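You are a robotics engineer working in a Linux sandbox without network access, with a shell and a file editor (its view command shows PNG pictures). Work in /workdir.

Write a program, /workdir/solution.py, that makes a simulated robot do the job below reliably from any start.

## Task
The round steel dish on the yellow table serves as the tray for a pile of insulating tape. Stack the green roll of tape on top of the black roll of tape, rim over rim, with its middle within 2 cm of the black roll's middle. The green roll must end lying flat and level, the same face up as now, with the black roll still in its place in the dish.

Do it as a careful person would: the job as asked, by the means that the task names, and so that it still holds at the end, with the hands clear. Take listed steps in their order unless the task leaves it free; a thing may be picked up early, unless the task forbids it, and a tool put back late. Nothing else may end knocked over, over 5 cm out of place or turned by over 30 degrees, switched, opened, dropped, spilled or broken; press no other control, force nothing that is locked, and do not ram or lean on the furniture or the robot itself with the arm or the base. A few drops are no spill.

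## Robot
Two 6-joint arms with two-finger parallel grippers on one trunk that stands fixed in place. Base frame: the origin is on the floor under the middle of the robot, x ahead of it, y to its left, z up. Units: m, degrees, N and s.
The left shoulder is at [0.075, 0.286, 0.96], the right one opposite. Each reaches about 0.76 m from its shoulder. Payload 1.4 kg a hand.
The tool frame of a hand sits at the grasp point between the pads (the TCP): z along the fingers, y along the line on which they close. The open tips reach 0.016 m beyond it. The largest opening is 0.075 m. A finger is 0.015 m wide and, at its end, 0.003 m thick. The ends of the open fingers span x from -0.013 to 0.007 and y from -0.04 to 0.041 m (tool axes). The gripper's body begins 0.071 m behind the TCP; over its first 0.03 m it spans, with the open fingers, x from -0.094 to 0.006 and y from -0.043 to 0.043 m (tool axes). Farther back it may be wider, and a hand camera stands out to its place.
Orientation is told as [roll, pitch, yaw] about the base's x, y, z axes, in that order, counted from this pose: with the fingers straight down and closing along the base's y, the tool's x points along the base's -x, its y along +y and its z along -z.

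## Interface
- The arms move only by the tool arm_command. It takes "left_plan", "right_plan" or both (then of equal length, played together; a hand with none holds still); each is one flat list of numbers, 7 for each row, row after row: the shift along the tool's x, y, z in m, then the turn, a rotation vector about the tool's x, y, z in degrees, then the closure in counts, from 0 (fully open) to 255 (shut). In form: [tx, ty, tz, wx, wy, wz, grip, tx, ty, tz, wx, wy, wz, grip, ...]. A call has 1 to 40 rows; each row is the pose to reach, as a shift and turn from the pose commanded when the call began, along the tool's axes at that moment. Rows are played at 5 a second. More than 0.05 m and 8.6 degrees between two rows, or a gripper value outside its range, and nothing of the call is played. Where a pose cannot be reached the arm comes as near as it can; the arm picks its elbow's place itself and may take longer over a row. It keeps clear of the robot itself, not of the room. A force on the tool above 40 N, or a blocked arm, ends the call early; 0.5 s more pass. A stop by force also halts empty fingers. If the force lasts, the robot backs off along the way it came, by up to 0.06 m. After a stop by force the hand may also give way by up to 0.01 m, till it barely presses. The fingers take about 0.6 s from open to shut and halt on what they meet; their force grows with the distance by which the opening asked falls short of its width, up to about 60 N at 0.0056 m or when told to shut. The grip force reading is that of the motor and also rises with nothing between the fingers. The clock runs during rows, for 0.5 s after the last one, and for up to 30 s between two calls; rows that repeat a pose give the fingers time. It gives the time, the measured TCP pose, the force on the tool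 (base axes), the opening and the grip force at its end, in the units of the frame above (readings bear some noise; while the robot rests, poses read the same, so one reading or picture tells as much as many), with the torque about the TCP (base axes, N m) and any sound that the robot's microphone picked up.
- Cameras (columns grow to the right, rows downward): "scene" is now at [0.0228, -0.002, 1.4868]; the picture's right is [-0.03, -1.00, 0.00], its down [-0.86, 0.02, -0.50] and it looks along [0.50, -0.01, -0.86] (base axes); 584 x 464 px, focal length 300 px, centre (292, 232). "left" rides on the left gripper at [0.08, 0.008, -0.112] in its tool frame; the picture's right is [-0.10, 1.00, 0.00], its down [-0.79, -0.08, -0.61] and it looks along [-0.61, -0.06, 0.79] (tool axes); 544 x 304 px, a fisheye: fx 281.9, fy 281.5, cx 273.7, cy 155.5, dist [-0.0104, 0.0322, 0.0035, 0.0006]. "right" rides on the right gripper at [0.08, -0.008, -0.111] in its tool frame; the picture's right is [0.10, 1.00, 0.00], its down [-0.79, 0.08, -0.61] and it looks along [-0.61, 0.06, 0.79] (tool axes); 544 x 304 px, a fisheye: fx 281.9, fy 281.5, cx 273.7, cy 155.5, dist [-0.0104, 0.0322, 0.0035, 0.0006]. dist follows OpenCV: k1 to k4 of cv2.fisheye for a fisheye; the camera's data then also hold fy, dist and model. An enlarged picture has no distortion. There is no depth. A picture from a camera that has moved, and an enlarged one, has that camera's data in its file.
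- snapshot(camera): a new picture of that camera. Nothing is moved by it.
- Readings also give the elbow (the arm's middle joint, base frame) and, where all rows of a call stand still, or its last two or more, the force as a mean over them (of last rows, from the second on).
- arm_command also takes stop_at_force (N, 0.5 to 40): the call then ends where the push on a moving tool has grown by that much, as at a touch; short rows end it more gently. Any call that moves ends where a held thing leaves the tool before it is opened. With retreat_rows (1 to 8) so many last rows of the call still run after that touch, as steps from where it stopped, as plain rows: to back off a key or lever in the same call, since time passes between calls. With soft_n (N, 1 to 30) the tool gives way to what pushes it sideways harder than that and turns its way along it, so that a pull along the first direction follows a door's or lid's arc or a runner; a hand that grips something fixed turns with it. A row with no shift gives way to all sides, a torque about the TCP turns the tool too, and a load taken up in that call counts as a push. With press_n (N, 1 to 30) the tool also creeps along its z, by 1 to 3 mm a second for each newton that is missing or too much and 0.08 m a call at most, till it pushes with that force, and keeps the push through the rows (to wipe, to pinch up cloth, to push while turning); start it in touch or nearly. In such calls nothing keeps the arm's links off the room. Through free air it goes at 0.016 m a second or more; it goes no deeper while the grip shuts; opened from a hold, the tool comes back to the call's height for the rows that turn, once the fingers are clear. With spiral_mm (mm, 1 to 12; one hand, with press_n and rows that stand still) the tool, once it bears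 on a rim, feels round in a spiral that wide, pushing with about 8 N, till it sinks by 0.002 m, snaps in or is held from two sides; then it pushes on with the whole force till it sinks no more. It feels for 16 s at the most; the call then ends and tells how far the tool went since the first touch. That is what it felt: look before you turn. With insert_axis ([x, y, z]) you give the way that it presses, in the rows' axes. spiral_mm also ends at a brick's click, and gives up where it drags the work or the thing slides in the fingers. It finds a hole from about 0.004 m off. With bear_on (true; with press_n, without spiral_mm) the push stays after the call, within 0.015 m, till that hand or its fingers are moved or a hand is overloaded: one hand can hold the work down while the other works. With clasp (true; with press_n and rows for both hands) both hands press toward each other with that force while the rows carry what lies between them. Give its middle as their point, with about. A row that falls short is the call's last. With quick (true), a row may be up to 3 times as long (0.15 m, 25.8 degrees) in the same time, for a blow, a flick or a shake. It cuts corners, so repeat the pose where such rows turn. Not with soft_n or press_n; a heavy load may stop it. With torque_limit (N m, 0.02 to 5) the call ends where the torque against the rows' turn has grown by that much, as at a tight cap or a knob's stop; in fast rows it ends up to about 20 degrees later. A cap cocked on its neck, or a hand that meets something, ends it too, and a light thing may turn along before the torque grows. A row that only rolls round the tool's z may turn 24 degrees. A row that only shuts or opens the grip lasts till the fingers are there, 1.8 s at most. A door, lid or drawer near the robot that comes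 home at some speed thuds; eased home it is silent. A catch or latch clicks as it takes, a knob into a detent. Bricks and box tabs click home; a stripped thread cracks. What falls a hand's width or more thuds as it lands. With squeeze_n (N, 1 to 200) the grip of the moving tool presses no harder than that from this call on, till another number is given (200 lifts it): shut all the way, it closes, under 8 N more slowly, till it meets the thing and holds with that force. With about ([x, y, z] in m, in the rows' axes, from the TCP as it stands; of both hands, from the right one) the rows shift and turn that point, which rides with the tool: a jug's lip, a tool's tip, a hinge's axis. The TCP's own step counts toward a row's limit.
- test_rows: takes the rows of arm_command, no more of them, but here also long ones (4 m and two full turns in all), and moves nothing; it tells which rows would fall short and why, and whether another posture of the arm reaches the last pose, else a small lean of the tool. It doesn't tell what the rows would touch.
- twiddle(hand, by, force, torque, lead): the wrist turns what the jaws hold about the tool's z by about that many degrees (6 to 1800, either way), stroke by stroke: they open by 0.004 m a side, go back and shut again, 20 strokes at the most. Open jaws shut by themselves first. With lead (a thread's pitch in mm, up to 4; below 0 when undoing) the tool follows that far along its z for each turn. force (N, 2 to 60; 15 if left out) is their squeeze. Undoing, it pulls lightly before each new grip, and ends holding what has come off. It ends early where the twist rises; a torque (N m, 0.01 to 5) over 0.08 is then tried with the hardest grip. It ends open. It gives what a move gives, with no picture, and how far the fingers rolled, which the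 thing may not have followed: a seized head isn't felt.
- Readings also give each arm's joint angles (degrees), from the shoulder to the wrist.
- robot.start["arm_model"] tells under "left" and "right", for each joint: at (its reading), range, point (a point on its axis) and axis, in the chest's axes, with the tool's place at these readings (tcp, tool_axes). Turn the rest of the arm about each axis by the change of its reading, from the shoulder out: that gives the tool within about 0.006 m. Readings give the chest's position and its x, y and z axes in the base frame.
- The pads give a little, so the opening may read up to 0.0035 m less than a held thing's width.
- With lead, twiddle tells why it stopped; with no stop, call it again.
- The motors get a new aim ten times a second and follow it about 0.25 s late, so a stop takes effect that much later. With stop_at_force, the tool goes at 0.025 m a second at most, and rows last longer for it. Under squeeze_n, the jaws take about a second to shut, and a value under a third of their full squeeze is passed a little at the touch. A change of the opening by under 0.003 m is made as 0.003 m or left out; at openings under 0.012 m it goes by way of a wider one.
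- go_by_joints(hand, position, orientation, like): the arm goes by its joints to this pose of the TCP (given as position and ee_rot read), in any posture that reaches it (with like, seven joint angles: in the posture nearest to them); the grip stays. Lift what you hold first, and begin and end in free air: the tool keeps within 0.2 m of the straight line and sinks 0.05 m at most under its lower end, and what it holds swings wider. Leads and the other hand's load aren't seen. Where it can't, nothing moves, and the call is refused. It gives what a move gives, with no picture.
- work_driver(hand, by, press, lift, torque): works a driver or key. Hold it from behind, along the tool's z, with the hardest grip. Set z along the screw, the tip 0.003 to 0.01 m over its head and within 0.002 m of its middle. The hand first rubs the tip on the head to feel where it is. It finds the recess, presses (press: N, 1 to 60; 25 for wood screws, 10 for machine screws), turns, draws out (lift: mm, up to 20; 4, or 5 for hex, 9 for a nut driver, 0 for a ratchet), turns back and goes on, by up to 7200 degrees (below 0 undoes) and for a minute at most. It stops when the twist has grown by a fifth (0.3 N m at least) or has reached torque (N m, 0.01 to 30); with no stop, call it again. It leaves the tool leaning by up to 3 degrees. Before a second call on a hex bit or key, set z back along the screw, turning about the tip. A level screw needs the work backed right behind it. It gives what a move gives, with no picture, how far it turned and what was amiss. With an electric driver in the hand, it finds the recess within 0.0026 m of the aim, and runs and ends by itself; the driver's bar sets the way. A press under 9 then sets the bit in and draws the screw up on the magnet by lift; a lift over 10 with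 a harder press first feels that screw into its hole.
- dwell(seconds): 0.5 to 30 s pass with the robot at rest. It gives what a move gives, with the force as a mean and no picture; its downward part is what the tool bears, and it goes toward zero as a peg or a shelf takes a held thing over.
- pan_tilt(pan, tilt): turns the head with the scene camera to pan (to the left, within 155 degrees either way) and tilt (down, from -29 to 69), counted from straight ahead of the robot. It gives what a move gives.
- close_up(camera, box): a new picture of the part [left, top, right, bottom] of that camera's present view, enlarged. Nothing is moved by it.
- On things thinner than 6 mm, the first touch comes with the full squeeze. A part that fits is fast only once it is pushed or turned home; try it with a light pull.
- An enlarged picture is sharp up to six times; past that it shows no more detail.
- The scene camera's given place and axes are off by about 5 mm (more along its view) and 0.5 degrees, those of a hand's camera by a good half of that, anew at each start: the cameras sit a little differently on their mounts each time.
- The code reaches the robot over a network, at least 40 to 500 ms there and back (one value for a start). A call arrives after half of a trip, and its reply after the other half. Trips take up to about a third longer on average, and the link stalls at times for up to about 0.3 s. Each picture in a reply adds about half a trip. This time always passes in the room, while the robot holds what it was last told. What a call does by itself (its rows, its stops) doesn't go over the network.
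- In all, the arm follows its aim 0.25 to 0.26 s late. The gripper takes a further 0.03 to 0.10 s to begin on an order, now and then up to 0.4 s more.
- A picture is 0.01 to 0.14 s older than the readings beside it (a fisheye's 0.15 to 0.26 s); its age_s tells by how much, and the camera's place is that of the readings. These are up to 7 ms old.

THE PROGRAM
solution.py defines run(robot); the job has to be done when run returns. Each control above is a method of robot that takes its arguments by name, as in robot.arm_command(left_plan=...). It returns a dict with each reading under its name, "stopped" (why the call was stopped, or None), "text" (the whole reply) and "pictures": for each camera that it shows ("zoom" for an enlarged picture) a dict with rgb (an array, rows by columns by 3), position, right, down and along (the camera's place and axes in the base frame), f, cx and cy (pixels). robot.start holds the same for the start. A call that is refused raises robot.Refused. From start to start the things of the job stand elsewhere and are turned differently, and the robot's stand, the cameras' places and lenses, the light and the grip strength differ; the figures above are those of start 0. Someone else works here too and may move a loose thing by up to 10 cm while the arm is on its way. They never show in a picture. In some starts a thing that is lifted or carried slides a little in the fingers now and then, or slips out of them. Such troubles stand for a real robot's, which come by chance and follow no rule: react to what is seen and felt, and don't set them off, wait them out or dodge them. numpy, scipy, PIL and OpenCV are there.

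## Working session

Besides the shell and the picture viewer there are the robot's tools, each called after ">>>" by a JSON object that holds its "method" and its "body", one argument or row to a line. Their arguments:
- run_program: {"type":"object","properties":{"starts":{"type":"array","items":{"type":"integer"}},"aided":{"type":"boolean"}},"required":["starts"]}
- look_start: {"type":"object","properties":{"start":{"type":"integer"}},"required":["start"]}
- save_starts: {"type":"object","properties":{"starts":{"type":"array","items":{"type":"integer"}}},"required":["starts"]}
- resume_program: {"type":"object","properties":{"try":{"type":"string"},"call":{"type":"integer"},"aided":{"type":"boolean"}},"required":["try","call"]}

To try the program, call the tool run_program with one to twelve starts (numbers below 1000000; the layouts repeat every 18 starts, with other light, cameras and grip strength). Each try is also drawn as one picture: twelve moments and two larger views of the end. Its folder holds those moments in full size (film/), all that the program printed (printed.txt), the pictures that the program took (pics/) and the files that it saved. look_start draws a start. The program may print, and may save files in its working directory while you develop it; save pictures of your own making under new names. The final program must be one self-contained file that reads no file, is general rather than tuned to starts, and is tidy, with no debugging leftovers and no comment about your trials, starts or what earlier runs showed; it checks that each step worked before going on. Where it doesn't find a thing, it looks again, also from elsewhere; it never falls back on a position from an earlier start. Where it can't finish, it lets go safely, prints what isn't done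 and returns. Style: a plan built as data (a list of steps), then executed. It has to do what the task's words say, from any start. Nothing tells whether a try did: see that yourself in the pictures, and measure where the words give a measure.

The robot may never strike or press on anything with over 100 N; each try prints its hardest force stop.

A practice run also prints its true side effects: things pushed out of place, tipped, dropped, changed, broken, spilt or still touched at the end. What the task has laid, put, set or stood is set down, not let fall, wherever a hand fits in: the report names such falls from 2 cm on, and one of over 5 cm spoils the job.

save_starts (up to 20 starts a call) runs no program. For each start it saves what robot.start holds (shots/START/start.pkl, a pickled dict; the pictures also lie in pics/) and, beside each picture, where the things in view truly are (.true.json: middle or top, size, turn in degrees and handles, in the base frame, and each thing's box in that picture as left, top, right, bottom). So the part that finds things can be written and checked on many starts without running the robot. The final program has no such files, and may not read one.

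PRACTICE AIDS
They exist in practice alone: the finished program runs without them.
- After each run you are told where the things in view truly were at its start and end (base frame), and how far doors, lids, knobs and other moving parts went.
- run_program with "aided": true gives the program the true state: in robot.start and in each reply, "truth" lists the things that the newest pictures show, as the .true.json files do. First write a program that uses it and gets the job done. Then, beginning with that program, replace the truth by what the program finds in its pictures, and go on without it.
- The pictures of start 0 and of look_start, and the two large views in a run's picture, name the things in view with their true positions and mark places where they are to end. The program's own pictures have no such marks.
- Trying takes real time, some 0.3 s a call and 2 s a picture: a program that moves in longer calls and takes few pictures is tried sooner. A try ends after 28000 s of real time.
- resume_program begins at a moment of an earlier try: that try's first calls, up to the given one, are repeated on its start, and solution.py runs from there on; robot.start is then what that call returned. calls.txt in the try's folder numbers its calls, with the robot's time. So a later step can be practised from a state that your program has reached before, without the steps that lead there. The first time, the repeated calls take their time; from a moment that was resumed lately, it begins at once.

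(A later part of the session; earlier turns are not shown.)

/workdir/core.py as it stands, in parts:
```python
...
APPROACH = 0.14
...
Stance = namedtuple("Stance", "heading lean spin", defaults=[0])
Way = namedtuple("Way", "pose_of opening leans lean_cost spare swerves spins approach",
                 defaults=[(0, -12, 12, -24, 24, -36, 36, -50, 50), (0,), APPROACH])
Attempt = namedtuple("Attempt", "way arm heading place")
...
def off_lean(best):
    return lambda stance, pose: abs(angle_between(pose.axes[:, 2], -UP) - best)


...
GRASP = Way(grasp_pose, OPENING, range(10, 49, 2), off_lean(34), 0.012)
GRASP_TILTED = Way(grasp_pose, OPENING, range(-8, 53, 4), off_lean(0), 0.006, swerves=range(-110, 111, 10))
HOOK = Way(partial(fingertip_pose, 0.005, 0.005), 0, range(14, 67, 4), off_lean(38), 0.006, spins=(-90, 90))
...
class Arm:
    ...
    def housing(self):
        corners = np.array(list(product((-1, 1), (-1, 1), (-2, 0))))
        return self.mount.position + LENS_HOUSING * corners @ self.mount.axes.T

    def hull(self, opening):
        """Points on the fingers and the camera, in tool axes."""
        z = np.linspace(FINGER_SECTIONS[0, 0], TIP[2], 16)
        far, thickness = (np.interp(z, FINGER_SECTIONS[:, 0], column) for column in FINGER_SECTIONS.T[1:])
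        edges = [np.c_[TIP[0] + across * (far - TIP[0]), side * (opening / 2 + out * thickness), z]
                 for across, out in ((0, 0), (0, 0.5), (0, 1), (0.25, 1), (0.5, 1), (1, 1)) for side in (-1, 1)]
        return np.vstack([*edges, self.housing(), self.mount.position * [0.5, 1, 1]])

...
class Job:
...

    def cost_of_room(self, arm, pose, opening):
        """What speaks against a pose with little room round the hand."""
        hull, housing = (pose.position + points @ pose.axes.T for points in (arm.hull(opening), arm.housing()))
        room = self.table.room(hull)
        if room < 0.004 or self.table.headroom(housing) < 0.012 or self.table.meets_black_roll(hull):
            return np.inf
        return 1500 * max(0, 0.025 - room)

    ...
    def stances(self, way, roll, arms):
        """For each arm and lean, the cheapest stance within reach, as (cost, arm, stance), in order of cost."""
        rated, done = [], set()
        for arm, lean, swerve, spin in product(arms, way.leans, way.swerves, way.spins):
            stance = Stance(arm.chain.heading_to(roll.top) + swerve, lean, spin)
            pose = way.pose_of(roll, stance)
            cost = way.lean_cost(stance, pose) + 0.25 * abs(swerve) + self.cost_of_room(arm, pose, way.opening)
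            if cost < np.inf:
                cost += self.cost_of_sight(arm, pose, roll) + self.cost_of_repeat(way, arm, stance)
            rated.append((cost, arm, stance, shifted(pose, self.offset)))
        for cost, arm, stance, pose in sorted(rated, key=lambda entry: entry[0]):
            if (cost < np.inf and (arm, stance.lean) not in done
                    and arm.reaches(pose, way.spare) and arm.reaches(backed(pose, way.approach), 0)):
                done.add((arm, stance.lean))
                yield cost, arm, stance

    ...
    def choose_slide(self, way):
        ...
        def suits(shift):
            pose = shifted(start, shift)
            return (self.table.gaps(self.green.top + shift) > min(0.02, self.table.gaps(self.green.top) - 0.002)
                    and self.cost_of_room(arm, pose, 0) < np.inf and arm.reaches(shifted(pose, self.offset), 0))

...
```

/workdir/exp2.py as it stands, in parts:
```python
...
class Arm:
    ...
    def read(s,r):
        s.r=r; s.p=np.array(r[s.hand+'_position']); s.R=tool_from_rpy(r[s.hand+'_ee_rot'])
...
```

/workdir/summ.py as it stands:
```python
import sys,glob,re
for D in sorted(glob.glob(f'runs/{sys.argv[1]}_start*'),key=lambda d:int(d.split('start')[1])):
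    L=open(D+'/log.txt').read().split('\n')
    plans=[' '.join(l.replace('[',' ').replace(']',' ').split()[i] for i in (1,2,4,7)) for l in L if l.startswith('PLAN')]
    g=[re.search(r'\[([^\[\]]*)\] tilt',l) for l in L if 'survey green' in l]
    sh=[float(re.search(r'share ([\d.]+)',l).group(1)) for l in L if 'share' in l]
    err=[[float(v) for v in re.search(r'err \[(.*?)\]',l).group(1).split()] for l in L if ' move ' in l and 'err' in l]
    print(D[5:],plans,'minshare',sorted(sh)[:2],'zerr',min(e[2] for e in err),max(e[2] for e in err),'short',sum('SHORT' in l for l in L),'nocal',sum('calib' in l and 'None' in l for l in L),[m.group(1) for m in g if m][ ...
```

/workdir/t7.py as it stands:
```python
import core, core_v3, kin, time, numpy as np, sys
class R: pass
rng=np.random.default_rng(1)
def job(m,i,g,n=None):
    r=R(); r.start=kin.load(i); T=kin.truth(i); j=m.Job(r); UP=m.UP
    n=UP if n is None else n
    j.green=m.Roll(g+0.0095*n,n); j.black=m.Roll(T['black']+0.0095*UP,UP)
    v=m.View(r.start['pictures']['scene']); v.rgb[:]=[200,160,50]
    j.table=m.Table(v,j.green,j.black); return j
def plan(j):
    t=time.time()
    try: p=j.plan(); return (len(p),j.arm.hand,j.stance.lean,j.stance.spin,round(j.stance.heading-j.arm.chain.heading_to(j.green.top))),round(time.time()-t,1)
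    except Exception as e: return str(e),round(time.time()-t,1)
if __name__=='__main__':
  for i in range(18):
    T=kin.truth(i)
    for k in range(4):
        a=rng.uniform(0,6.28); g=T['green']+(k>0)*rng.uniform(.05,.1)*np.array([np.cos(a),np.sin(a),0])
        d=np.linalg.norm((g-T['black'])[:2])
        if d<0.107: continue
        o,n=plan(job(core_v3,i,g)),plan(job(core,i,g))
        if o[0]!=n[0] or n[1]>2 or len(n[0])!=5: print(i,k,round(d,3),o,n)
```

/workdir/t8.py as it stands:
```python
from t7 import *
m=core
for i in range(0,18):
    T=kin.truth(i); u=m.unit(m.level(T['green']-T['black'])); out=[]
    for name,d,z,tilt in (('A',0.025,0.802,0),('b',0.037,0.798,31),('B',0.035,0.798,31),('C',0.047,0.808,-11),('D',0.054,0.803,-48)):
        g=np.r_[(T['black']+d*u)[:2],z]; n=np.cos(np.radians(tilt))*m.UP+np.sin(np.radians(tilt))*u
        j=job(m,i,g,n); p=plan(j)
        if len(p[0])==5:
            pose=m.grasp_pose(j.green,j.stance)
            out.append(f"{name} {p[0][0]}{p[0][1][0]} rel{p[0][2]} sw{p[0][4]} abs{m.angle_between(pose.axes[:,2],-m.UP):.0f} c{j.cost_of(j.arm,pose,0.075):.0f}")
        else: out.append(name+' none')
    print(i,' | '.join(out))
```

>>> {"method": "run_program", "body": {
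  "starts": [4,8,17,23],
  "aided": true
}}

```text
start 4: the program ran to its end; ended at 145 s after 90 calls; force stops 0; side effects: none; picture: runs/025_start4/film.png
truly, at the start (base frame, m): insulating tape middle [0.6, 0.104, 0.769], turned 90.0 degrees; insulating tape middle [0.497, 0.196, 0.783], turned -45.0 degrees; masking tape middle [0.317, 0.299, 0.772], turned -45.0 degrees; steel parts dish middle [0.497, 0.196, 0.781], turned -45.0 degrees; left table drawer middle [0.336, 0.357, 0.658], slid to 0.0 (shut 0.0, open 0.34); socket switch middle [0.298, 0.613, 0.794], turned to -12.0 degrees (shut -12.0, open 12.0); spinner knob middle [0.607, 0.496, 0.777], turned -45.0 degrees; parts tub middle [0.593, 0.536, 0.78], turned 173.0 degrees; guard nut middle [0.612, 0.559, 0.77], turned -37.0 degrees
truly, at the end (base frame, m): insulating tape middle [0.495, 0.19, 0.802], turned 95.0 degrees; insulating tape middle [0.497, 0.196, 0.783], turned -45.0 degrees; masking tape middle [0.317, 0.299, 0.772], turned -45.0 degrees; socket switch middle [0.298, 0.613, 0.794], turned to -12.0 degrees (shut -12.0, open 12.0); left table drawer middle [0.336, 0.357, 0.658], slid to 0.0 (shut 0.0, open 0.34); steel parts dish middle [0.497, 0.196, 0.781], turned -45.0 degrees; spinner knob middle [0.607, 0.496, 0.777], turned -45.0 degrees
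truly, parts that move: left table drawer slides from 0 (shut) to 340 (open) mm: 0 at the start, 0 to 0 on the way, 0 at the end; socket switch turns from -12 (shut) to 12 (open) degrees: -12 at the start, -12 to -12 on the way, -12 at the end; right table drawer slides from 0 (shut) to 340 (open) mm: 0 at the start, 0 to 0 on the way, 0 at the end; motor shaft turns from 0 (shut) to 360 (open) degrees: 0 at the start, 0 to 0 on the way, 0 at the end; ring clasp turns from 0 (shut) to 70 (open) degrees: 50 at the start, 50 to 50 on the way, 50 at the end; tilt knob turns from -180 (shut) to 90 (open) degrees: -0 at the start, -0 to -0 on the way, -0 at the end; fan motor turns from -15 (shut) to 23 (open) degrees: 20.2 at the start, 20.2 to 20.2 on the way, 20.2 at the end; high speed button slides from 0 (shut) to 7 (open) mm: -0 at the start, -0 to -0 on the way, -0 at the end
could not carry it over the black roll: parked
The green roll lies on the black one.

start 8: the program ran to its end; ended at 121 s after 103 calls; force stops 0; side effects: none; picture: runs/025_start8/film.png
truly, at the start (base frame, m): insulating tape middle [0.53, 0.028, 0.769], turned -143.0 degrees; insulating tape middle [0.433, 0.118, 0.783], turned -45.0 degrees; masking tape middle [0.253, 0.221, 0.772], turned -45.0 degrees; steel parts dish middle [0.433, 0.118, 0.781], turned -45.0 degrees; left table drawer middle [0.3, 0.251, 0.658], slid to 0.0 (shut 0.0, open 0.34); socket switch middle [0.263, 0.507, 0.794], turned to -12.0 degrees (shut -12.0, open 12.0); spinner knob middle [0.571, 0.39, 0.777], turned -45.0 degrees; parts tub middle [0.558, 0.43, 0.78], turned 173.0 degrees
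truly, at the end (base frame, m): insulating tape middle [0.436, 0.118, 0.802], turned -140.0 degrees; insulating tape middle [0.433, 0.118, 0.783], turned -45.0 degrees; masking tape middle [0.253, 0.221, 0.772], turned -45.0 degrees; socket switch middle [0.263, 0.507, 0.794], turned to -12.0 degrees (shut -12.0, open 12.0); left table drawer middle [0.3, 0.251, 0.658], slid to 0.0 (shut 0.0, open 0.34); steel parts dish middle [0.433, 0.118, 0.781], turned -45.0 degrees; spinner knob middle [0.571, 0.39, 0.777], turned -45.0 degrees; parts tub middle [0.558, 0.43, 0.78], turned 173.0 degrees; guard nut middle [0.577, 0.453, 0.77], turned -37.0 degrees; off button middle [0.531, 0.596, 0.837], slid to -0.0 (shut 0.0, open 0.007); low speed button middle [0.545, 0.583, 0.839], slid to -0.0 (shut 0.0, open 0.007); medium speed button middle [0.559, 0.57, 0.841], slid to -0.0 (shut 0.0, open 0.007); high speed button middle [0.573, 0.557, 0.843], slid to -0.0 (shut 0.0, open 0.007)
truly, parts that move: left table drawer slides from 0 (shut) to 340 (open) mm: 0 at the start, 0 to 0 on the way, 0 at the end; socket switch turns from -12 (shut) to 12 (open) degrees: -12 at the start, -12 to -12 on the way, -12 at the end; off button slides from 0 (shut) to 7 (open) mm: -0 at the start, -0 to -0 on the way, -0 at the end; low speed button slides from 0 (shut) to 7 (open) mm: -0 at the start, -0 to -0 on the way, -0 at the end; medium speed button slides from 0 (shut) to 7 (open) mm: -0 at the start, -0 to -0 on the way, -0 at the end; high speed button slides from 0 (shut) to 7 (open) mm: -0 at the start, -0 to -0 on the way, -0 at the end; right table drawer slides from 0 (shut) to 340 (open) mm: 0 at the start, 0 to 0 on the way, 0 at the end; motor shaft turns from 0 (shut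) to 360 (open) degrees: 0 at the start, 0 to 0 on the way, 0 at the end
could not put the fingers round it: the left hand does not see the green roll where it lay
could not carry it over the black roll: parked
The green roll lies on the black one.

start 17: the program ran to its end; ended at 142 s after 80 calls; force stops 0; side effects: none; picture: runs/025_start17/film.png
truly, at the start (base frame, m): insulating tape middle [0.711, -0.03, 0.769], turned 88.0 degrees; insulating tape middle [0.558, 0.063, 0.783], turned -45.0 degrees; masking tape middle [0.378, 0.166, 0.772], turned -45.0 degrees; steel parts dish middle [0.558, 0.063, 0.781], turned -45.0 degrees; left table drawer middle [0.406, 0.286, 0.658], slid to 0.0 (shut 0.0, open 0.34); socket switch middle [0.369, 0.542, 0.794], turned to -12.0 degrees (shut -12.0, open 12.0); spinner knob middle [0.677, 0.426, 0.777], turned -45.0 degrees
truly, at the end (base frame, m): insulating tape middle [0.559, 0.065, 0.802], turned 106.0 degrees; insulating tape middle [0.558, 0.063, 0.783], turned -45.0 degrees; masking tape middle [0.378, 0.166, 0.772], turned -45.0 degrees; socket switch middle [0.369, 0.542, 0.794], turned to -12.0 degrees (shut -12.0, open 12.0); left table drawer middle [0.406, 0.286, 0.658], slid to 0.0 (shut 0.0, open 0.34)
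truly, parts that move: left table drawer slides from 0 (shut) to 340 (open) mm: 0 at the start, 0 to 0 on the way, 0 at the end; socket switch turns from -12 (shut) to 12 (open) degrees: -12 at the start, -12 to -12 on the way, -12 at the end; right table drawer slides from 0 (shut) to 340 (open) mm: 0 at the start, 0 to 0 on the way, 0 at the end; ring clasp turns from 0 (shut) to 70 (open) degrees: 50 at the start, 50 to 50 on the way, 50 at the end
could not put the fingertips to it: the right hand does not see the green roll where it lay
The green roll lies on the black one.

start 23: the program ran to its end; ended at 134 s after 107 calls; force stops 0; side effects: none; picture: runs/025_start23/film.png
truly, at the start (base frame, m): insulating tape middle [0.677, 0.068, 0.769], turned 114.0 degrees; insulating tape middle [0.52, 0.173, 0.783], turned -45.0 degrees; masking tape middle [0.339, 0.276, 0.772], turned -45.0 degrees; steel parts dish middle [0.52, 0.173, 0.781], turned -45.0 degrees; left table drawer middle [0.406, 0.286, 0.658], slid to 0.0 (shut 0.0, open 0.34); socket switch middle [0.369, 0.542, 0.794], turned to -12.0 degrees (shut -12.0, open 12.0); spinner knob middle [0.677, 0.426, 0.777], turned -45.0 degrees
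truly, at the end (base frame, m): insulating tape middle [0.523, 0.171, 0.802], turned 142.0 degrees; insulating tape middle [0.52, 0.173, 0.783], turned -45.0 degrees; masking tape middle [0.339, 0.276, 0.772], turned -45.0 degrees; socket switch middle [0.369, 0.542, 0.794], turned to -12.0 degrees (shut -12.0, open 12.0); left table drawer middle [0.406, 0.286, 0.658], slid to 0.0 (shut 0.0, open 0.34); steel parts dish middle [0.52, 0.173, 0.781], turned -45.0 degrees
truly, parts that move: left table drawer slides from 0 (shut) to 340 (open) mm: 0 at the start, 0 to 0 on the way, 0 at the end; socket switch turns from -12 (shut) to 12 (open) degrees: -12 at the start, -12 to -12 on the way, -12 at the end; right table drawer slides from 0 (shut) to 340 (open) mm: 0 at the start, 0 to 0 on the way, 0 at the end; motor shaft turns from 0 (shut) to 360 (open) degrees: 0 at the start, 0 to 0 on the way, 0 at the end; tilt knob turns from -180 (shut) to 90 (open) degrees: -0 at the start, -0 to -0 on the way, -0 at the end; high speed button slides from 0 (shut) to 7 (open) mm: -0 at the start, -0 to -0 on the way, -0 at the end; fan motor turns from -15 (shut) to 23 (open) degrees: 20.2 at the start, 20.2 to 20.2 on the way, 20.2 at the end
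could not look closely at it: the green roll has moved
could not carry it over the black roll: parked
The green roll lies on the black one.
```

```bash
cd /workdir && python summ.py 025; grep -h "PARK\|slide" runs/025_start*/log.txt; grep -h -A1 "STEP.*pull it" runs/025_start*/log.txt | cut -c1-170;  grep -h -A2 "STEP.*pull it" runs/025_start*/log.txt | grep move | cut -c1-170; sed -i 's/j.cost_of(/j.cost_of_room(/' t8.py; python t8.py > new.txt; sed 's/^m=core/import core_v5; m=core_v5/; s/cost_of_room/cost_of/' t8.py > t8o.py; python t8o.py > old.txt; grep -o none old.txt | wc -l; grep -o none new.txt | wc -l; cat new.txt
```

```text
025_start4 ['9 left 26. 0', '6 left 14. 0', '9 left 22. 0'] minshare [0.0, 0.0] zerr -14.7 12.4 short 0 nocal 1 ['0.607, 0.179, 0.769', '0.616, 0.205, 0.769']
025_start8 ['9 left 22. 0', '9 left 28. 0', '6 right 34. 0', '9 left 32. 0'] minshare [0.75, 0.8] zerr -14.0 8.5 short 0 nocal 0 ['0.578, 0.099, 0.769', '0.536, 0.059, 0.769', '0.545, 0.027, 0.769']
025_start17 ['6 right 38. -12', '6 right 58. 12', '9 right 42. 0'] minshare [0.81, 0.89] zerr -15.6 14.1 short 0 nocal 0 ['0.773, -0.061, 0.769', '0.678, -0.091, 0.769']
025_start23 ['9 left 44. 24', '9 left 32. 0', '6 left 22. 0', '9 left 26. -24'] minshare [0.0, 0.57] zerr -12.7 12.0 short 0 nocal 0 ['0.65, 0.138, 0.769', '0.62, 0.128, 0.769', '0.605, 0.079, 0.769']
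  slide [-94.9 -31.4   0. ]
PARK at 342.04980851495566 0.112 None
PARK at 337.08357622008555 0.109 Stance(heading=np.float64(-16.122055091544436), lean=0, spin=0)
  slide [-22.9 -66.1   0. ]
PARK at 352.26626903048657 0.112 Stance(heading=np.float64(-12.858804252674314), lean=0, spin=0)
  slide [ 6.6 99.8  0. ]
PARK at 330.71856276126914 0.12 Stance(heading=np.float64(-25.607658607835674), lean=0, spin=0)
  slide [  7.5 -39.3   0. ]
STEP #36 pull it to a better place [ 30.1  58.  -90. ]
  slide [-94.9 -31.4   0. ]
--
STEP #62 pull it to a better place [-16.2  18.  -90. ]
  slide [-22.9 -66.1   0. ]
--
STEP #45 pull it to a better place [-13.  14. -90.]
  slide [ 6.6 99.8  0. ]
--
STEP #60 pull it to a better place [37.6 34.  90. ]
  slide [  7.5 -39.3   0. ]
  #37 69.7 move r to [662.  -98.7 783.8] err [ 4.5 -0.4  2.9] [ 0.1 -1.5  0.3] F [4.9, 1.5, -1.9] w 0.0 elb 88.9
  #63 80.8 move l to [612.9  54.2 790.5] err [4.5 0.1 4.2] [-0.6 -1.1  0. ] F [5.8, -1.5, 0.4] w 0.0 elb 31.7
  #46 76.5 move l to [633.2 272.  790.4] err [ 1.6 -1.   4.9] [ 0.2 -0.5  0.3] F [-5.2, -0.7, 0.7] w 0.0 elb 23.9
  #61 71.8 move r to [555.2  27.5 781.3] err [3.5 7.4 3.8] [ 1.2 -0.9  0.2] F [4.8, 4.9, -0.4] w 0.0 elb 69.5
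10
23
0 A 9l rel34 sw-36 abs34 c20 | b none | B 9l rel48 sw-50 abs17 c31 | C 9r rel36 sw0 abs33 c24 | D 9l rel40 sw110 abs19 c27
1 A 9l rel34 sw-50 abs34 c16 | b none | B 9l rel40 sw-50 abs9 c31 | C 9r rel38 sw0 abs33 c25 | D 9r rel48 sw30 abs22 c30
2 A 9l rel34 sw-24 abs34 c17 | b none | B 9l rel40 sw-30 abs9 c31 | C 9r rel36 sw0 abs35 c24 | D 9r rel40 sw40 abs26 c26
3 A 9l rel42 sw0 abs42 c27 | b none | B none | C 9r rel38 sw0 abs40 c23 | D none
4 A 9l rel34 sw-24 abs34 c16 | b none | B 9l rel44 sw-30 abs13 c31 | C 9l rel24 sw0 abs34 c30 | D 9l rel8 sw10 abs55 c24
5 A 9l rel34 sw-12 abs34 c18 | b none | B 9l rel44 sw-20 abs13 c30 | C 9l rel24 sw12 abs34 c30 | D 9l rel8 sw20 abs55 c23
6 A 9r rel34 sw12 abs34 c20 | b 9l rel36 sw-90 abs5 c31 | B 9l rel36 sw-90 abs5 c30 | C 9l rel32 sw0 abs34 c23 | D 9l rel40 sw70 abs17 c29
7 A 9l rel34 sw-24 abs34 c31 | b none | B none | C 9l rel32 sw0 abs36 c24 | D 9l rel44 sw70 abs24 c29
8 A 9l rel34 sw-12 abs34 c17 | b none | B 9l rel40 sw-20 abs9 c31 | C 9r rel32 sw0 abs34 c23 | D 9r rel32 sw60 abs26 c23
9 A 9l rel34 sw-36 abs34 c16 | b none | B 9l rel40 sw-40 abs9 c30 | C 9r rel36 sw0 abs35 c24 | D 9r rel52 sw40 abs27 c31
10 A 9l rel36 sw-24 abs36 c31 | b none | B none | C 9l rel32 sw12 abs34 c23 | D 9l rel44 sw70 abs25 c27
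11 A 9l rel34 sw-50 abs34 c19 | b none | B 9l rel40 sw-60 abs9 c30 | C 9l rel26 sw0 abs33 c26 | D 9l rel36 sw100 abs20 c27
12 A 9l rel34 sw-24 abs34 c19 | b none | B 9l rel36 sw-30 abs5 c31 | C 9r rel34 sw0 abs34 c23 | D 9r rel52 sw50 abs24 c29
13 A 9l rel34 sw-36 abs34 c16 | b none | B 9l rel44 sw-30 abs13 c30 | C 9r rel36 sw0 abs36 c23 | D 9l rel8 sw0 abs55 c25
14 A 9l rel34 sw-24 abs34 c19 | b none | B 9l rel48 sw-30 abs17 c30 | C 9l rel24 sw0 abs34 c29 | D 9l rel8 sw0 abs55 c25
15 A 9l rel34 sw-36 abs34 c19 | b none | B none | C 9l rel26 sw0 abs35 c28 | D 9l rel32 sw110 abs24 c25
16 A 9l rel34 sw-50 abs34 c16 | b none | B 9l rel40 sw-50 abs9 c30 | C 9l rel26 sw0 abs34 c26 | D 9r rel48 sw30 abs19 c29
17 A 9l rel34 sw0 abs34 c18 | b none | B none | C 9r rel34 sw0 abs40 c25 | D 9r rel48 sw80 abs27 c28
```

```bash
cd /workdir && python - <<'EOF'
s=open('core.py').read()
def rep(a,b):
    global s
    assert s.count(a)==1,(s.count(a),a)
    s=s.replace(a,b)
rep('''Way = namedtuple("Way", "pose_of opening leans lean_cost spare swerves spins approach",
                 defaults=[(0, -12, 12, -24, 24, -36, 36, -50, 50), (0,), APPROACH])''',
'''Way = namedtuple("Way", "pose_of opening leans lean_cost spare swerves spins approach room",
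                 defaults=[(0, -12, 12, -24, 24, -36, 36, -50, 50), (0,), APPROACH, 0.004])''')
rep("off_lean(0), 0.006, swerves=range(-110, 111, 10))","off_lean(0), 0.006, swerves=range(-110, 111, 10), room=0)")
rep("def cost_of_room(self, arm, pose, opening):","def cost_of_room(self, way, arm, pose):")
rep("(arm.hull(opening), arm.housing()))","(arm.hull(way.opening), arm.housing()))")
rep("if room < 0.004 or self.table.headroom","if room < way.room or self.table.headroom")
rep("self.cost_of_room(arm, pose, way.opening)","self.cost_of_room(way, arm, pose)")
rep("self.cost_of_room(arm, pose, 0)","self.cost_of_room(way, arm, pose)")
open('core.py','w').write(s)
EOF
sed -i 's/j.cost_of_room(j.arm,pose,0.075)/j.cost_of_room(m.GRASP_TILTED,j.arm,pose)/' t8.py; python t8.py > new.txt; grep -o none new.txt | wc -l; cat new.txt; awk 'length>120' core.py
sed 's/core_v3/core_v5/g' t7.py > t12.py; sed -i "s/if o\[0\]!=n\[0\] or n\[1\]>2 or len(n\[0\])!=5/if o[0][0]!=n[0][0] or n[1]>4 or len(n[0])!=5 or k==0/" t12.py; python t12.py
```

```text
11
0 A 9l rel34 sw-36 abs34 c20 | b 9l rel40 sw-40 abs9 c34 | B 9l rel40 sw-40 abs10 c32 | C 9r rel36 sw0 abs33 c24 | D 9l rel40 sw110 abs19 c27
1 A 9l rel34 sw-50 abs34 c16 | b 9l rel32 sw-40 abs3 c35 | B 9l rel32 sw-40 abs4 c35 | C 9r rel38 sw0 abs33 c25 | D 9r rel48 sw30 abs22 c30
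2 A 9l rel34 sw-24 abs34 c17 | b 9l rel32 sw-30 abs2 c34 | B 9l rel32 sw-30 abs2 c34 | C 9r rel36 sw0 abs35 c24 | D 9r rel40 sw40 abs26 c26
3 A 9l rel42 sw0 abs42 c27 | b none | B none | C 9r rel38 sw0 abs40 c23 | D none
4 A 9l rel34 sw-24 abs34 c16 | b 9l rel40 sw-20 abs10 c34 | B 9l rel40 sw-20 abs10 c32 | C 9l rel24 sw0 abs34 c30 | D 9l rel8 sw10 abs55 c24
5 A 9l rel34 sw-12 abs34 c18 | b 9l rel44 sw-20 abs13 c33 | B 9l rel44 sw-20 abs13 c30 | C 9l rel24 sw12 abs34 c30 | D 9l rel8 sw20 abs55 c23
6 A 9r rel34 sw12 abs34 c20 | b 9l rel32 sw-90 abs1 c32 | B 9l rel32 sw-90 abs1 c32 | C 9l rel32 sw0 abs34 c23 | D 9l rel40 sw70 abs17 c29
7 A 9l rel34 sw-24 abs34 c31 | b none | B none | C 9l rel32 sw0 abs36 c24 | D 9l rel44 sw70 abs24 c29
8 A 9l rel34 sw-12 abs34 c17 | b 9l rel36 sw-10 abs6 c34 | B 9l rel36 sw-10 abs6 c33 | C 9r rel32 sw0 abs34 c23 | D 9r rel32 sw60 abs26 c23
9 A 9l rel34 sw-36 abs34 c16 | b 9l rel32 sw-30 abs4 c36 | B 9l rel32 sw-30 abs4 c36 | C 9r rel36 sw0 abs35 c24 | D 9r rel52 sw40 abs27 c31
10 A 9l rel36 sw-24 abs36 c31 | b none | B none | C 9l rel32 sw12 abs34 c23 | D 9l rel44 sw70 abs25 c27
11 A 9l rel34 sw-50 abs34 c19 | b 9l rel32 sw-50 abs4 c35 | B 9l rel32 sw-50 abs4 c36 | C 9l rel26 sw0 abs33 c26 | D 9l rel36 sw100 abs20 c27
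12 A 9l rel34 sw-24 abs34 c19 | b 9l rel40 sw-30 abs9 c32 | B 9l rel36 sw-30 abs5 c31 | C 9r rel34 sw0 abs34 c23 | D 9r rel52 sw50 abs24 c29
13 A 9l rel34 sw-36 abs34 c16 | b 9l rel40 sw-20 abs12 c37 | B 9l rel44 sw-30 abs13 c30 | C 9r rel36 sw0 abs36 c23 | D 9l rel8 sw0 abs55 c25
14 A 9l rel34 sw-24 abs34 c19 | b 9l rel44 sw-20 abs15 c37 | B 9l rel44 sw-20 abs15 c35 | C 9l rel24 sw0 abs34 c29 | D 9l rel8 sw0 abs55 c25
15 A 9l rel34 sw-36 abs34 c19 | b none | B none | C 9l rel26 sw0 abs35 c28 | D 9l rel32 sw110 abs24 c25
16 A 9l rel34 sw-50 abs34 c16 | b 9l rel40 sw-50 abs9 c32 | B 9l rel40 sw-50 abs9 c30 | C 9l rel26 sw0 abs34 c26 | D 9r rel48 sw30 abs19 c29
17 A 9l rel34 sw0 abs34 c18 | b none | B none | C 9r rel34 sw0 abs40 c25 | D 9r rel48 sw80 abs27 c28
0 0 0.3 ((9, 'right', 34, 0, 0), 0.3) ((9, 'right', 34, 0, 0), 0.9)
1 0 0.172 ((9, 'right', 34, 0, 0), 0.2) ((9, 'right', 34, 0, 0), 0.6)
2 0 0.221 ((9, 'right', 34, 0, 0), 0.2) ((9, 'right', 34, 0, 0), 0.6)
3 0 0.297 ((6, 'right', 38, 90, -12), 2.5) ((6, 'right', 38, 90, -12), 3.1)
3 2 0.259 ((6, 'right', 58, 90, -12), 3.9) ((6, 'right', 58, 90, -12), 4.7)
4 0 0.138 ((9, 'left', 30, 0, 0), 0.1) ((9, 'left', 30, 0, -12), 0.5)
5 0 0.189 ((9, 'left', 46, 0, 24), 2.2) ((9, 'left', 46, 0, 24), 2.3)
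6 0 0.159 ((9, 'right', 34, 0, 0), 0.2) ((9, 'right', 34, 0, 0), 0.7)
7 0 0.191 ((9, 'left', 44, 0, 0), 3.7) ((9, 'left', 44, 0, 0), 4.8)
7 1 0.238 ((9, 'right', 48, 0, 0), 4.0) ((9, 'right', 48, 0, 0), 4.3)
7 2 0.146 ((9, 'right', 48, 0, 0), 3.3) ((9, 'right', 48, 0, 0), 4.7)
7 3 0.272 ((9, 'left', 46, 0, 0), 4.0) ((9, 'left', 46, 0, 0), 5.3)
8 0 0.132 ((9, 'left', 34, 0, 0), 0.2) ((9, 'left', 24, 0, 0), 0.4)
9 0 0.318 ((9, 'right', 34, 0, 0), 0.3) ((9, 'right', 34, 0, 0), 0.9)
10 0 0.2 ((9, 'left', 48, 0, 0), 4.8) ((9, 'left', 48, 0, 0), 5.3)
10 1 0.258 ((9, 'right', 48, 0, 0), 4.8) ((9, 'right', 48, 0, 0), 5.3)
10 2 0.243 ((9, 'right', 48, 0, 0), 4.4) ((9, 'right', 48, 0, 0), 4.6)
10 3 0.248 ((9, 'right', 48, 0, 0), 4.3) ((9, 'right', 48, 0, 0), 4.4)
11 0 0.33 ((9, 'left', 40, 0, 0), 2.2) ((9, 'left', 40, 0, 0), 3.2)
11 1 0.377 ((9, 'right', 44, 0, 0), 2.9) ((9, 'right', 44, 0, 0), 4.1)
12 0 0.33 ((9, 'right', 36, 0, 0), 0.4) ((9, 'right', 36, 0, 0), 0.8)
13 0 0.221 ((9, 'right', 36, 0, 0), 0.3) ((9, 'right', 36, 0, 0), 0.7)
14 0 0.195 ((9, 'right', 46, 0, 0), 1.2) ((9, 'right', 46, 0, 0), 2.2)
15 0 0.305 ((9, 'right', 46, 0, 0), 2.1) ((9, 'right', 46, 0, 0), 2.2)
16 0 0.267 ((9, 'right', 34, 0, 0), 0.2) ((9, 'right', 34, 0, 0), 0.6)
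17 0 0.179 ((6, 'right', 42, 90, 0), 2.1) ((6, 'right', 42, 90, 0), 2.5)
17 2 0.227 ((6, 'left', 58, 90, -12), 4.0) ((6, 'left', 58, 90, -12), 5.5)
```

```bash
cd /workdir && cp core.py core_v7.py && cp core.py solution.py && grep -c "development\|_log\|truth" solution.py; python -c "import solution"
```

```text
0
```

>>> {"method": "run_program", "body": {
  "starts": [200,201,202,203,204,205,206,207,208],
  "aided": false
}}

```text
start 200: the program ran to its end; ended at 51 s after 39 calls; force stops 0; side effects: none; picture: runs/026_start200/film.png
truly, at the start (base frame, m): insulating tape middle [0.501, 0.027, 0.769], turned -163.0 degrees; insulating tape middle [0.357, 0.195, 0.783], turned -45.0 degrees; steel parts dish middle [0.357, 0.195, 0.781], turned -45.0 degrees; masking tape middle [0.177, 0.297, 0.772], turned -45.0 degrees; left table drawer middle [0.265, 0.286, 0.658], slid to 0.0 (shut 0.0, open 0.34); cover screw middle [0.499, 0.447, 0.767], turned -160.0 degrees; spinner knob middle [0.536, 0.426, 0.777], turned -45.0 degrees; parts tub middle [0.523, 0.465, 0.78], turned 173.0 degrees; socket switch middle [0.228, 0.542, 0.794], turned to -12.0 degrees (shut -12.0, open 12.0); guard nut middle [0.542, 0.488, 0.77], turned -37.0 degrees; high speed button middle [0.537, 0.592, 0.843], slid to -0.0 (shut 0.0, open 0.007); medium speed button middle [0.523, 0.605, 0.841], slid to -0.0 (shut 0.0, open 0.007)
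truly, at the end (base frame, m): insulating tape middle [0.36, 0.198, 0.802], turned -140.0 degrees; insulating tape middle [0.357, 0.195, 0.783], turned -45.0 degrees; masking tape middle [0.177, 0.297, 0.772], turned -45.0 degrees; steel parts dish middle [0.357, 0.195, 0.781], turned -45.0 degrees; socket switch middle [0.228, 0.542, 0.794], turned to -12.0 degrees (shut -12.0, open 12.0); left table drawer middle [0.265, 0.286, 0.658], slid to 0.0 (shut 0.0, open 0.34); cover screw middle [0.499, 0.447, 0.767], turned -160.0 degrees; spinner knob middle [0.536, 0.426, 0.777], turned -45.0 degrees; parts tub middle [0.523, 0.465, 0.78], turned 173.0 degrees; guard nut middle [0.542, 0.488, 0.77], turned -37.0 degrees; high speed button middle [0.537, 0.592, 0.843], slid to -0.0 (shut 0.0, open 0.007); medium speed button middle [0.523, 0.605, 0.841], slid to -0.0 (shut 0.0, open 0.007); low speed button middle [0.509, 0.619, 0.839], slid to -0.0 (shut 0.0, open 0.007); off button middle [0.495, 0.632, 0.837], slid to -0.0 (shut 0.0, open 0.007)
truly, parts that move: left table drawer slides from 0 (shut) to 340 (open) mm: 0 at the start, 0 to 0 on the way, 0 at the end; socket switch turns from -12 (shut) to 12 (open) degrees: -12 at the start, -12 to -12 on the way, -12 at the end; high speed button slides from 0 (shut) to 7 (open) mm: -0 at the start, -0 to -0 on the way, -0 at the end; medium speed button slides from 0 (shut) to 7 (open) mm: -0 at the start, -0 to -0 on the way, -0 at the end; low speed button slides from 0 (shut) to 7 (open) mm: -0 at the start, -0 to -0 on the way, -0 at the end; off button slides from 0 (shut) to 7 (open) mm: -0 at the start, -0 to -0 on the way, -0 at the end; right table drawer slides from 0 (shut) to 340 (open) mm: 0 at the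 start, 0 to 0 on the way, 0 at the end; tilt knob turns from -180 (shut) to 90 (open) degrees: -0 at the start, -0 to -0 on the way, -0 at the end
The green roll lies on the black one.

start 201: the program ran to its end; ended at 86 s after 60 calls; force stops 0; side effects: none; picture: runs/026_start201/film.png
truly, at the start (base frame, m): insulating tape middle [0.752, -0.265, 0.769], turned 148.0 degrees; insulating tape middle [0.621, 0.001, 0.783], turned -45.0 degrees; masking tape middle [0.441, 0.104, 0.772], turned -45.0 degrees; steel parts dish middle [0.621, 0.001, 0.781], turned -45.0 degrees; left table drawer middle [0.3, 0.322, 0.658], slid to 0.0 (shut 0.0, open 0.34)
truly, at the end (base frame, m): insulating tape middle [0.623, 0.003, 0.802], turned 165.0 degrees; insulating tape middle [0.621, 0.002, 0.783], turned -45.0 degrees; socket switch middle [0.263, 0.577, 0.794], turned to -12.0 degrees (shut -12.0, open 12.0); left table drawer middle [0.3, 0.322, 0.658], slid to 0.0 (shut 0.0, open 0.34); masking tape middle [0.441, 0.104, 0.772], turned -45.0 degrees; cover screw middle [0.535, 0.482, 0.767], turned -160.0 degrees; spinner knob middle [0.572, 0.461, 0.777], turned -45.0 degrees; parts tub middle [0.558, 0.501, 0.78], turned 173.0 degrees; guard nut middle [0.577, 0.523, 0.77], turned -37.0 degrees
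truly, parts that move: left table drawer slides from 0 (shut) to 340 (open) mm: 0 at the start, 0 to 0 on the way, 0 at the end; socket switch turns from -12 (shut) to 12 (open) degrees: -12 at the start, -12 to -12 on the way, -12 at the end; right table drawer slides from 0 (shut) to 340 (open) mm: 0 at the start, 0 to 0 on the way, 0 at the end; ring clasp turns from 0 (shut) to 70 (open) degrees: 50 at the start, 50 to 50 on the way, 50 at the end; motor shaft turns from 0 (shut) to 360 (open) degrees: 0 at the start, 0 to 0 on the way, 0 at the end
The green roll lies on the black one.

start 202: the program ran to its end; ended at 85 s after 63 calls; force stops 0; side effects: none; picture: runs/026_start202/film.png
truly, at the start (base frame, m): insulating tape middle [0.6, 0.104, 0.769], turned 90.0 degrees; insulating tape middle [0.497, 0.196, 0.783], turned -45.0 degrees; masking tape middle [0.317, 0.299, 0.772], turned -45.0 degrees; steel parts dish middle [0.497, 0.196, 0.781], turned -45.0 degrees; left table drawer middle [0.336, 0.357, 0.658], slid to 0.0 (shut 0.0, open 0.34); socket switch middle [0.298, 0.613, 0.794], turned to -12.0 degrees (shut -12.0, open 12.0); spinner knob middle [0.607, 0.496, 0.777], turned -45.0 degrees
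truly, at the end (base frame, m): insulating tape middle [0.498, 0.196, 0.802], turned 121.0 degrees; insulating tape middle [0.497, 0.196, 0.783], turned -45.0 degrees; masking tape middle [0.317, 0.299, 0.772], turned -45.0 degrees; left table drawer middle [0.336, 0.357, 0.658], slid to 0.0 (shut 0.0, open 0.34); socket switch middle [0.298, 0.613, 0.794], turned to -12.0 degrees (shut -12.0, open 12.0); steel parts dish middle [0.497, 0.196, 0.781], turned -45.0 degrees; spinner knob middle [0.607, 0.496, 0.777], turned -45.0 degrees
truly, parts that move: left table drawer slides from 0 (shut) to 340 (open) mm: 0 at the start, 0 to 0 on the way, 0 at the end; socket switch turns from -12 (shut) to 12 (open) degrees: -12 at the start, -12 to -12 on the way, -12 at the end; right table drawer slides from 0 (shut) to 340 (open) mm: 0 at the start, 0 to 0 on the way, 0 at the end; motor shaft turns from 0 (shut) to 360 (open) degrees: 0 at the start, 0 to 0 on the way, 0 at the end; ring clasp turns from 0 (shut) to 70 (open) degrees: 50 at the start, 50 to 50 on the way, 50 at the end; tilt knob turns from -180 (shut) to 90 (open) degrees: -0 at the start, -0 to -0 on the way, -0 at the end
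could not lift it: the left arm stopped: stopped in row 6 (left hand): the held thing left the tool; the commanded pose is now the measured one
The green roll lies on the black one.

start 203: the program ran to its end; ended at 47 s after 39 calls; force stops 0; side effects: none; picture: runs/026_start203/film.png
truly, at the start (base frame, m): insulating tape middle [0.677, 0.068, 0.769], turned 114.0 degrees; insulating tape middle [0.52, 0.173, 0.783], turned -45.0 degrees; masking tape middle [0.339, 0.276, 0.772], turned -45.0 degrees; steel parts dish middle [0.52, 0.173, 0.781], turned -45.0 degrees; left table drawer middle [0.406, 0.286, 0.658], slid to 0.0 (shut 0.0, open 0.34); socket switch middle [0.369, 0.542, 0.794], turned to -12.0 degrees (shut -12.0, open 12.0); spinner knob middle [0.677, 0.426, 0.777], turned -45.0 degrees; parts tub middle [0.664, 0.465, 0.78], turned 173.0 degrees
truly, at the end (base frame, m): insulating tape middle [0.525, 0.173, 0.802], turned 95.0 degrees; insulating tape middle [0.52, 0.174, 0.783], turned -45.0 degrees; masking tape middle [0.339, 0.276, 0.772], turned -45.0 degrees; socket switch middle [0.369, 0.542, 0.794], turned to -12.0 degrees (shut -12.0, open 12.0); left table drawer middle [0.406, 0.286, 0.658], slid to 0.0 (shut 0.0, open 0.34); steel parts dish middle [0.52, 0.173, 0.781], turned -45.0 degrees
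truly, parts that move: left table drawer slides from 0 (shut) to 340 (open) mm: 0 at the start, 0 to 0 on the way, 0 at the end; socket switch turns from -12 (shut) to 12 (open) degrees: -12 at the start, -12 to -12 on the way, -12 at the end; right table drawer slides from 0 (shut) to 340 (open) mm: 0 at the start, 0 to 0 on the way, 0 at the end; motor shaft turns from 0 (shut) to 360 (open) degrees: 0 at the start, 0 to 0 on the way, 0 at the end; tilt knob turns from -180 (shut) to 90 (open) degrees: -0 at the start, -0 to -0 on the way, -0 at the end; ring clasp turns from 0 (shut) to 70 (open) degrees: 50 at the start, 50 to 50 on the way, 50 at the end; fan motor turns from -15 (shut) to 23 (open) degrees: 20.2 at the start, 20.2 to 20.2 on the way, 20.2 at the end; high speed button slides from 0 (shut) to 7 (open) mm: -0 at the start, -0 to -0 on the way, -0 at the end
The green roll lies on the black one.

start 204: the program ran to its end; ended at 48 s after 39 calls; force stops 0; side effects: none; picture: runs/026_start204/film.png
truly, at the start (base frame, m): insulating tape middle [0.381, 0.033, 0.769], turned 14.0 degrees; insulating tape middle [0.443, 0.179, 0.783], turned -45.0 degrees; masking tape middle [0.263, 0.281, 0.772], turned -45.0 degrees; steel parts dish middle [0.443, 0.179, 0.781], turned -45.0 degrees; left table drawer middle [0.3, 0.322, 0.658], slid to 0.0 (shut 0.0, open 0.34); spinner knob middle [0.572, 0.461, 0.777], turned -45.0 degrees; parts tub middle [0.558, 0.501, 0.78], turned 173.0 degrees; socket switch middle [0.263, 0.577, 0.794], turned to -12.0 degrees (shut -12.0, open 12.0); guard nut middle [0.577, 0.523, 0.77], turned -37.0 degrees; high speed button middle [0.573, 0.627, 0.843], slid to -0.0 (shut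 0.0, open 0.007); medium speed button middle [0.559, 0.64, 0.841], slid to -0.0 (shut 0.0, open 0.007); low speed button middle [0.545, 0.654, 0.839], slid to -0.0 (shut 0.0, open 0.007); off button middle [0.531, 0.667, 0.837], slid to -0.0 (shut 0.0, open 0.007); tilt knob middle [0.758, 0.47, 0.831], turned to -0.0 degrees (shut -180.0, open 90.0)
truly, at the end (base frame, m): insulating tape middle [0.445, 0.182, 0.802], turned 19.0 degrees; insulating tape middle [0.443, 0.179, 0.783], turned -45.0 degrees; masking tape middle [0.263, 0.281, 0.772], turned -45.0 degrees; socket switch middle [0.263, 0.577, 0.794], turned to -12.0 degrees (shut -12.0, open 12.0); steel parts dish middle [0.443, 0.179, 0.781], turned -45.0 degrees; left table drawer middle [0.3, 0.322, 0.658], slid to 0.0 (shut 0.0, open 0.34); spinner knob middle [0.572, 0.461, 0.777], turned -45.0 degrees; parts tub middle [0.558, 0.501, 0.78], turned 173.0 degrees; guard nut middle [0.577, 0.523, 0.77], turned -37.0 degrees
truly, parts that move: left table drawer slides from 0 (shut) to 340 (open) mm: 0 at the start, 0 to 0 on the way, 0 at the end; socket switch turns from -12 (shut) to 12 (open) degrees: -12 at the start, -12 to -12 on the way, -12 at the end; high speed button slides from 0 (shut) to 7 (open) mm: -0 at the start, -0 to -0 on the way, -0 at the end; medium speed button slides from 0 (shut) to 7 (open) mm: -0 at the start, -0 to -0 on the way, -0 at the end; low speed button slides from 0 (shut) to 7 (open) mm: -0 at the start, -0 to -0 on the way, -0 at the end; off button slides from 0 (shut) to 7 (open) mm: -0 at the start, -0 to -0 on the way, -0 at the end; tilt knob turns from -180 (shut) to 90 (open) degrees: -0 at the start, -0 to -0 on the way, -0 at the end; right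 table drawer slides from 0 (shut) to 340 (open) mm: 0 at the start, 0 to 0 on the way, 0 at the end
The green roll lies on the black one.

start 205: the program ran to its end; ended at 64 s after 41 calls; force stops 0; side effects: none; picture: runs/026_start205/film.png
truly, at the start (base frame, m): insulating tape middle [0.576, -0.114, 0.769], turned 128.0 degrees; insulating tape middle [0.621, 0.072, 0.783], turned -45.0 degrees; masking tape middle [0.441, 0.175, 0.772], turned -45.0 degrees; steel parts dish middle [0.621, 0.072, 0.781], turned -45.0 degrees; left table drawer middle [0.371, 0.322, 0.658], slid to 0.0 (shut 0.0, open 0.34)
truly, at the end (base frame, m): insulating tape middle [0.628, 0.071, 0.802], turned 156.0 degrees; insulating tape middle [0.621, 0.072, 0.783], turned -45.0 degrees; socket switch middle [0.334, 0.577, 0.794], turned to -12.0 degrees (shut -12.0, open 12.0); masking tape middle [0.441, 0.175, 0.772], turned -45.0 degrees; left table drawer middle [0.371, 0.322, 0.658], slid to 0.0 (shut 0.0, open 0.34)
truly, parts that move: left table drawer slides from 0 (shut) to 340 (open) mm: 0 at the start, 0 to 0 on the way, 0 at the end; socket switch turns from -12 (shut) to 12 (open) degrees: -12 at the start, -12 to -12 on the way, -12 at the end; right table drawer slides from 0 (shut) to 340 (open) mm: 0 at the start, 0 to 0 on the way, 0 at the end; motor shaft turns from 0 (shut) to 360 (open) degrees: 0 at the start, 0 to 0 on the way, 0 at the end; tilt knob turns from -180 (shut) to 90 (open) degrees: -0 at the start, -0 to -0 on the way, -0 at the end
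The green roll lies on the black one.

start 206: the program ran to its end; ended at 42 s after 41 calls; force stops 0; side effects: none; picture: runs/026_start206/film.png
truly, at the start (base frame, m): insulating tape middle [0.53, 0.028, 0.769], turned -143.0 degrees; insulating tape middle [0.433, 0.118, 0.783], turned -45.0 degrees; masking tape middle [0.253, 0.221, 0.772], turned -45.0 degrees; steel parts dish middle [0.433, 0.118, 0.781], turned -45.0 degrees; left table drawer middle [0.3, 0.251, 0.658], slid to 0.0 (shut 0.0, open 0.34); socket switch middle [0.263, 0.507, 0.794], turned to -12.0 degrees (shut -12.0, open 12.0); spinner knob middle [0.571, 0.39, 0.777], turned -45.0 degrees; parts tub middle [0.558, 0.43, 0.78], turned 173.0 degrees; guard nut middle [0.577, 0.453, 0.77], turned -37.0 degrees; high speed button middle [0.573, 0.557, 0.843], slid to -0.0 (shut 0.0, open 0.007); medium speed button middle [0.559, 0.57, 0.841], slid to -0.0 (shut 0.0, open 0.007); low speed button middle [0.545, 0.583, 0.839], slid to -0.0 (shut 0.0, open 0.007); off button middle [0.531, 0.596, 0.837], slid to -0.0 (shut 0.0, open 0.007)
truly, at the end (base frame, m): insulating tape middle [0.434, 0.119, 0.802], turned -139.0 degrees; insulating tape middle [0.433, 0.118, 0.783], turned -45.0 degrees; masking tape middle [0.253, 0.221, 0.772], turned -45.0 degrees; socket switch middle [0.263, 0.507, 0.794], turned to -12.0 degrees (shut -12.0, open 12.0); left table drawer middle [0.3, 0.251, 0.658], slid to 0.0 (shut 0.0, open 0.34); steel parts dish middle [0.433, 0.118, 0.781], turned -45.0 degrees; spinner knob middle [0.571, 0.39, 0.777], turned -45.0 degrees; parts tub middle [0.558, 0.43, 0.78], turned 173.0 degrees; guard nut middle [0.577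, 0.453, 0.77], turned -37.0 degrees; off button middle [0.531, 0.596, 0.837], slid to -0.0 (shut 0.0, open 0.007); low speed button middle [0.545, 0.583, 0.839], slid to -0.0 (shut 0.0, open 0.007); medium speed button middle [0.559, 0.57, 0.841], slid to -0.0 (shut 0.0, open 0.007); high speed button middle [0.573, 0.557, 0.843], slid to -0.0 (shut 0.0, open 0.007)
truly, parts that move: left table drawer slides from 0 (shut) to 340 (open) mm: 0 at the start, 0 to 0 on the way, 0 at the end; socket switch turns from -12 (shut) to 12 (open) degrees: -12 at the start, -12 to -12 on the way, -12 at the end; high speed button slides from 0 (shut) to 7 (open) mm: -0 at the start, -0 to -0 on the way, -0 at the end; medium speed button slides from 0 (shut) to 7 (open) mm: -0 at the start, -0 to -0 on the way, -0 at the end; low speed button slides from 0 (shut) to 7 (open) mm: -0 at the start, -0 to -0 on the way, -0 at the end; off button slides from 0 (shut) to 7 (open) mm: -0 at the start, -0 to -0 on the way, -0 at the end; right table drawer slides from 0 (shut) to 340 (open) mm: 0 at the start, 0 to 0 on the way, 0 at the end; motor shaft turns from 0 (shut) to 360 (open) degrees: 0 at the start, 0 to 0 on the way, 0 at the end
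The green roll lies on the black one.

start 207: the program ran to its end; ended at 50 s after 41 calls; force stops 0; side effects: none; picture: runs/026_start207/film.png
truly, at the start (base frame, m): insulating tape middle [0.61, -0.088, 0.769], turned -26.0 degrees; insulating tape middle [0.441, 0.181, 0.783], turned -45.0 degrees; masking tape middle [0.261, 0.284, 0.772], turned -45.0 degrees; steel parts dish middle [0.441, 0.181, 0.781], turned -45.0 degrees; left table drawer middle [0.336, 0.286, 0.658], slid to 0.0 (shut 0.0, open 0.34)
truly, at the end (base frame, m): insulating tape middle [0.445, 0.184, 0.802], turned 5.0 degrees; insulating tape middle [0.441, 0.181, 0.783], turned -45.0 degrees; masking tape middle [0.261, 0.284, 0.772], turned -45.0 degrees; socket switch middle [0.299, 0.542, 0.794], turned to -12.0 degrees (shut -12.0, open 12.0); steel parts dish middle [0.441, 0.181, 0.781], turned -45.0 degrees; left table drawer middle [0.336, 0.286, 0.658], slid to 0.0 (shut 0.0, open 0.34); spinner knob middle [0.607, 0.426, 0.777], turned -45.0 degrees; parts tub middle [0.593, 0.465, 0.78], turned 173.0 degrees
truly, parts that move: left table drawer slides from 0 (shut) to 340 (open) mm: 0 at the start, 0 to 0 on the way, 0 at the end; socket switch turns from -12 (shut) to 12 (open) degrees: -12 at the start, -12 to -12 on the way, -12 at the end; right table drawer slides from 0 (shut) to 340 (open) mm: 0 at the start, 0 to 0 on the way, 0 at the end; ring clasp turns from 0 (shut) to 70 (open) degrees: 50 at the start, 50 to 50 on the way, 50 at the end; tilt knob turns from -180 (shut) to 90 (open) degrees: -0 at the start, -0 to -0 on the way, -0 at the end; high speed button slides from 0 (shut) to 7 (open) mm: -0 at the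 start, -0 to -0 on the way, -0 at the end
The green roll lies on the black one.

start 208: the program ran to its end; ended at 90 s after 54 calls; force stops 0; side effects: none; picture: runs/026_start208/film.png
truly, at the start (base frame, m): insulating tape middle [0.584, -0.127, 0.769], turned -43.0 degrees; insulating tape middle [0.624, 0.069, 0.783], turned -45.0 degrees; masking tape middle [0.444, 0.171, 0.772], turned -45.0 degrees; steel parts dish middle [0.624, 0.069, 0.781], turned -45.0 degrees; left table drawer middle [0.336, 0.357, 0.658], slid to 0.0 (shut 0.0, open 0.34); spinner knob middle [0.607, 0.496, 0.777], turned -45.0 degrees
truly, at the end (base frame, m): insulating tape middle [0.625, 0.071, 0.802], turned -22.0 degrees; insulating tape middle [0.624, 0.069, 0.783], turned -45.0 degrees; masking tape middle [0.444, 0.171, 0.772], turned -45.0 degrees; left table drawer middle [0.336, 0.357, 0.658], slid to 0.0 (shut 0.0, open 0.34); socket switch middle [0.299, 0.613, 0.794], turned to -12.0 degrees (shut -12.0, open 12.0); spinner knob middle [0.607, 0.496, 0.777], turned -45.0 degrees
truly, parts that move: left table drawer slides from 0 (shut) to 340 (open) mm: 0 at the start, 0 to 0 on the way, 0 at the end; socket switch turns from -12 (shut) to 12 (open) degrees: -12 at the start, -12 to -12 on the way, -12 at the end; right table drawer slides from 0 (shut) to 340 (open) mm: 0 at the start, 0 to 0 on the way, 0 at the end; ring clasp turns from 0 (shut) to 70 (open) degrees: 50 at the start, 50 to 50 on the way, 50 at the end; motor shaft turns from 0 (shut) to 360 (open) degrees: 0 at the start, 0 to 0 on the way, 0 at the end
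could not look closely at it: the left hand does not see the green roll where it lay
The green roll lies on the black one.
```

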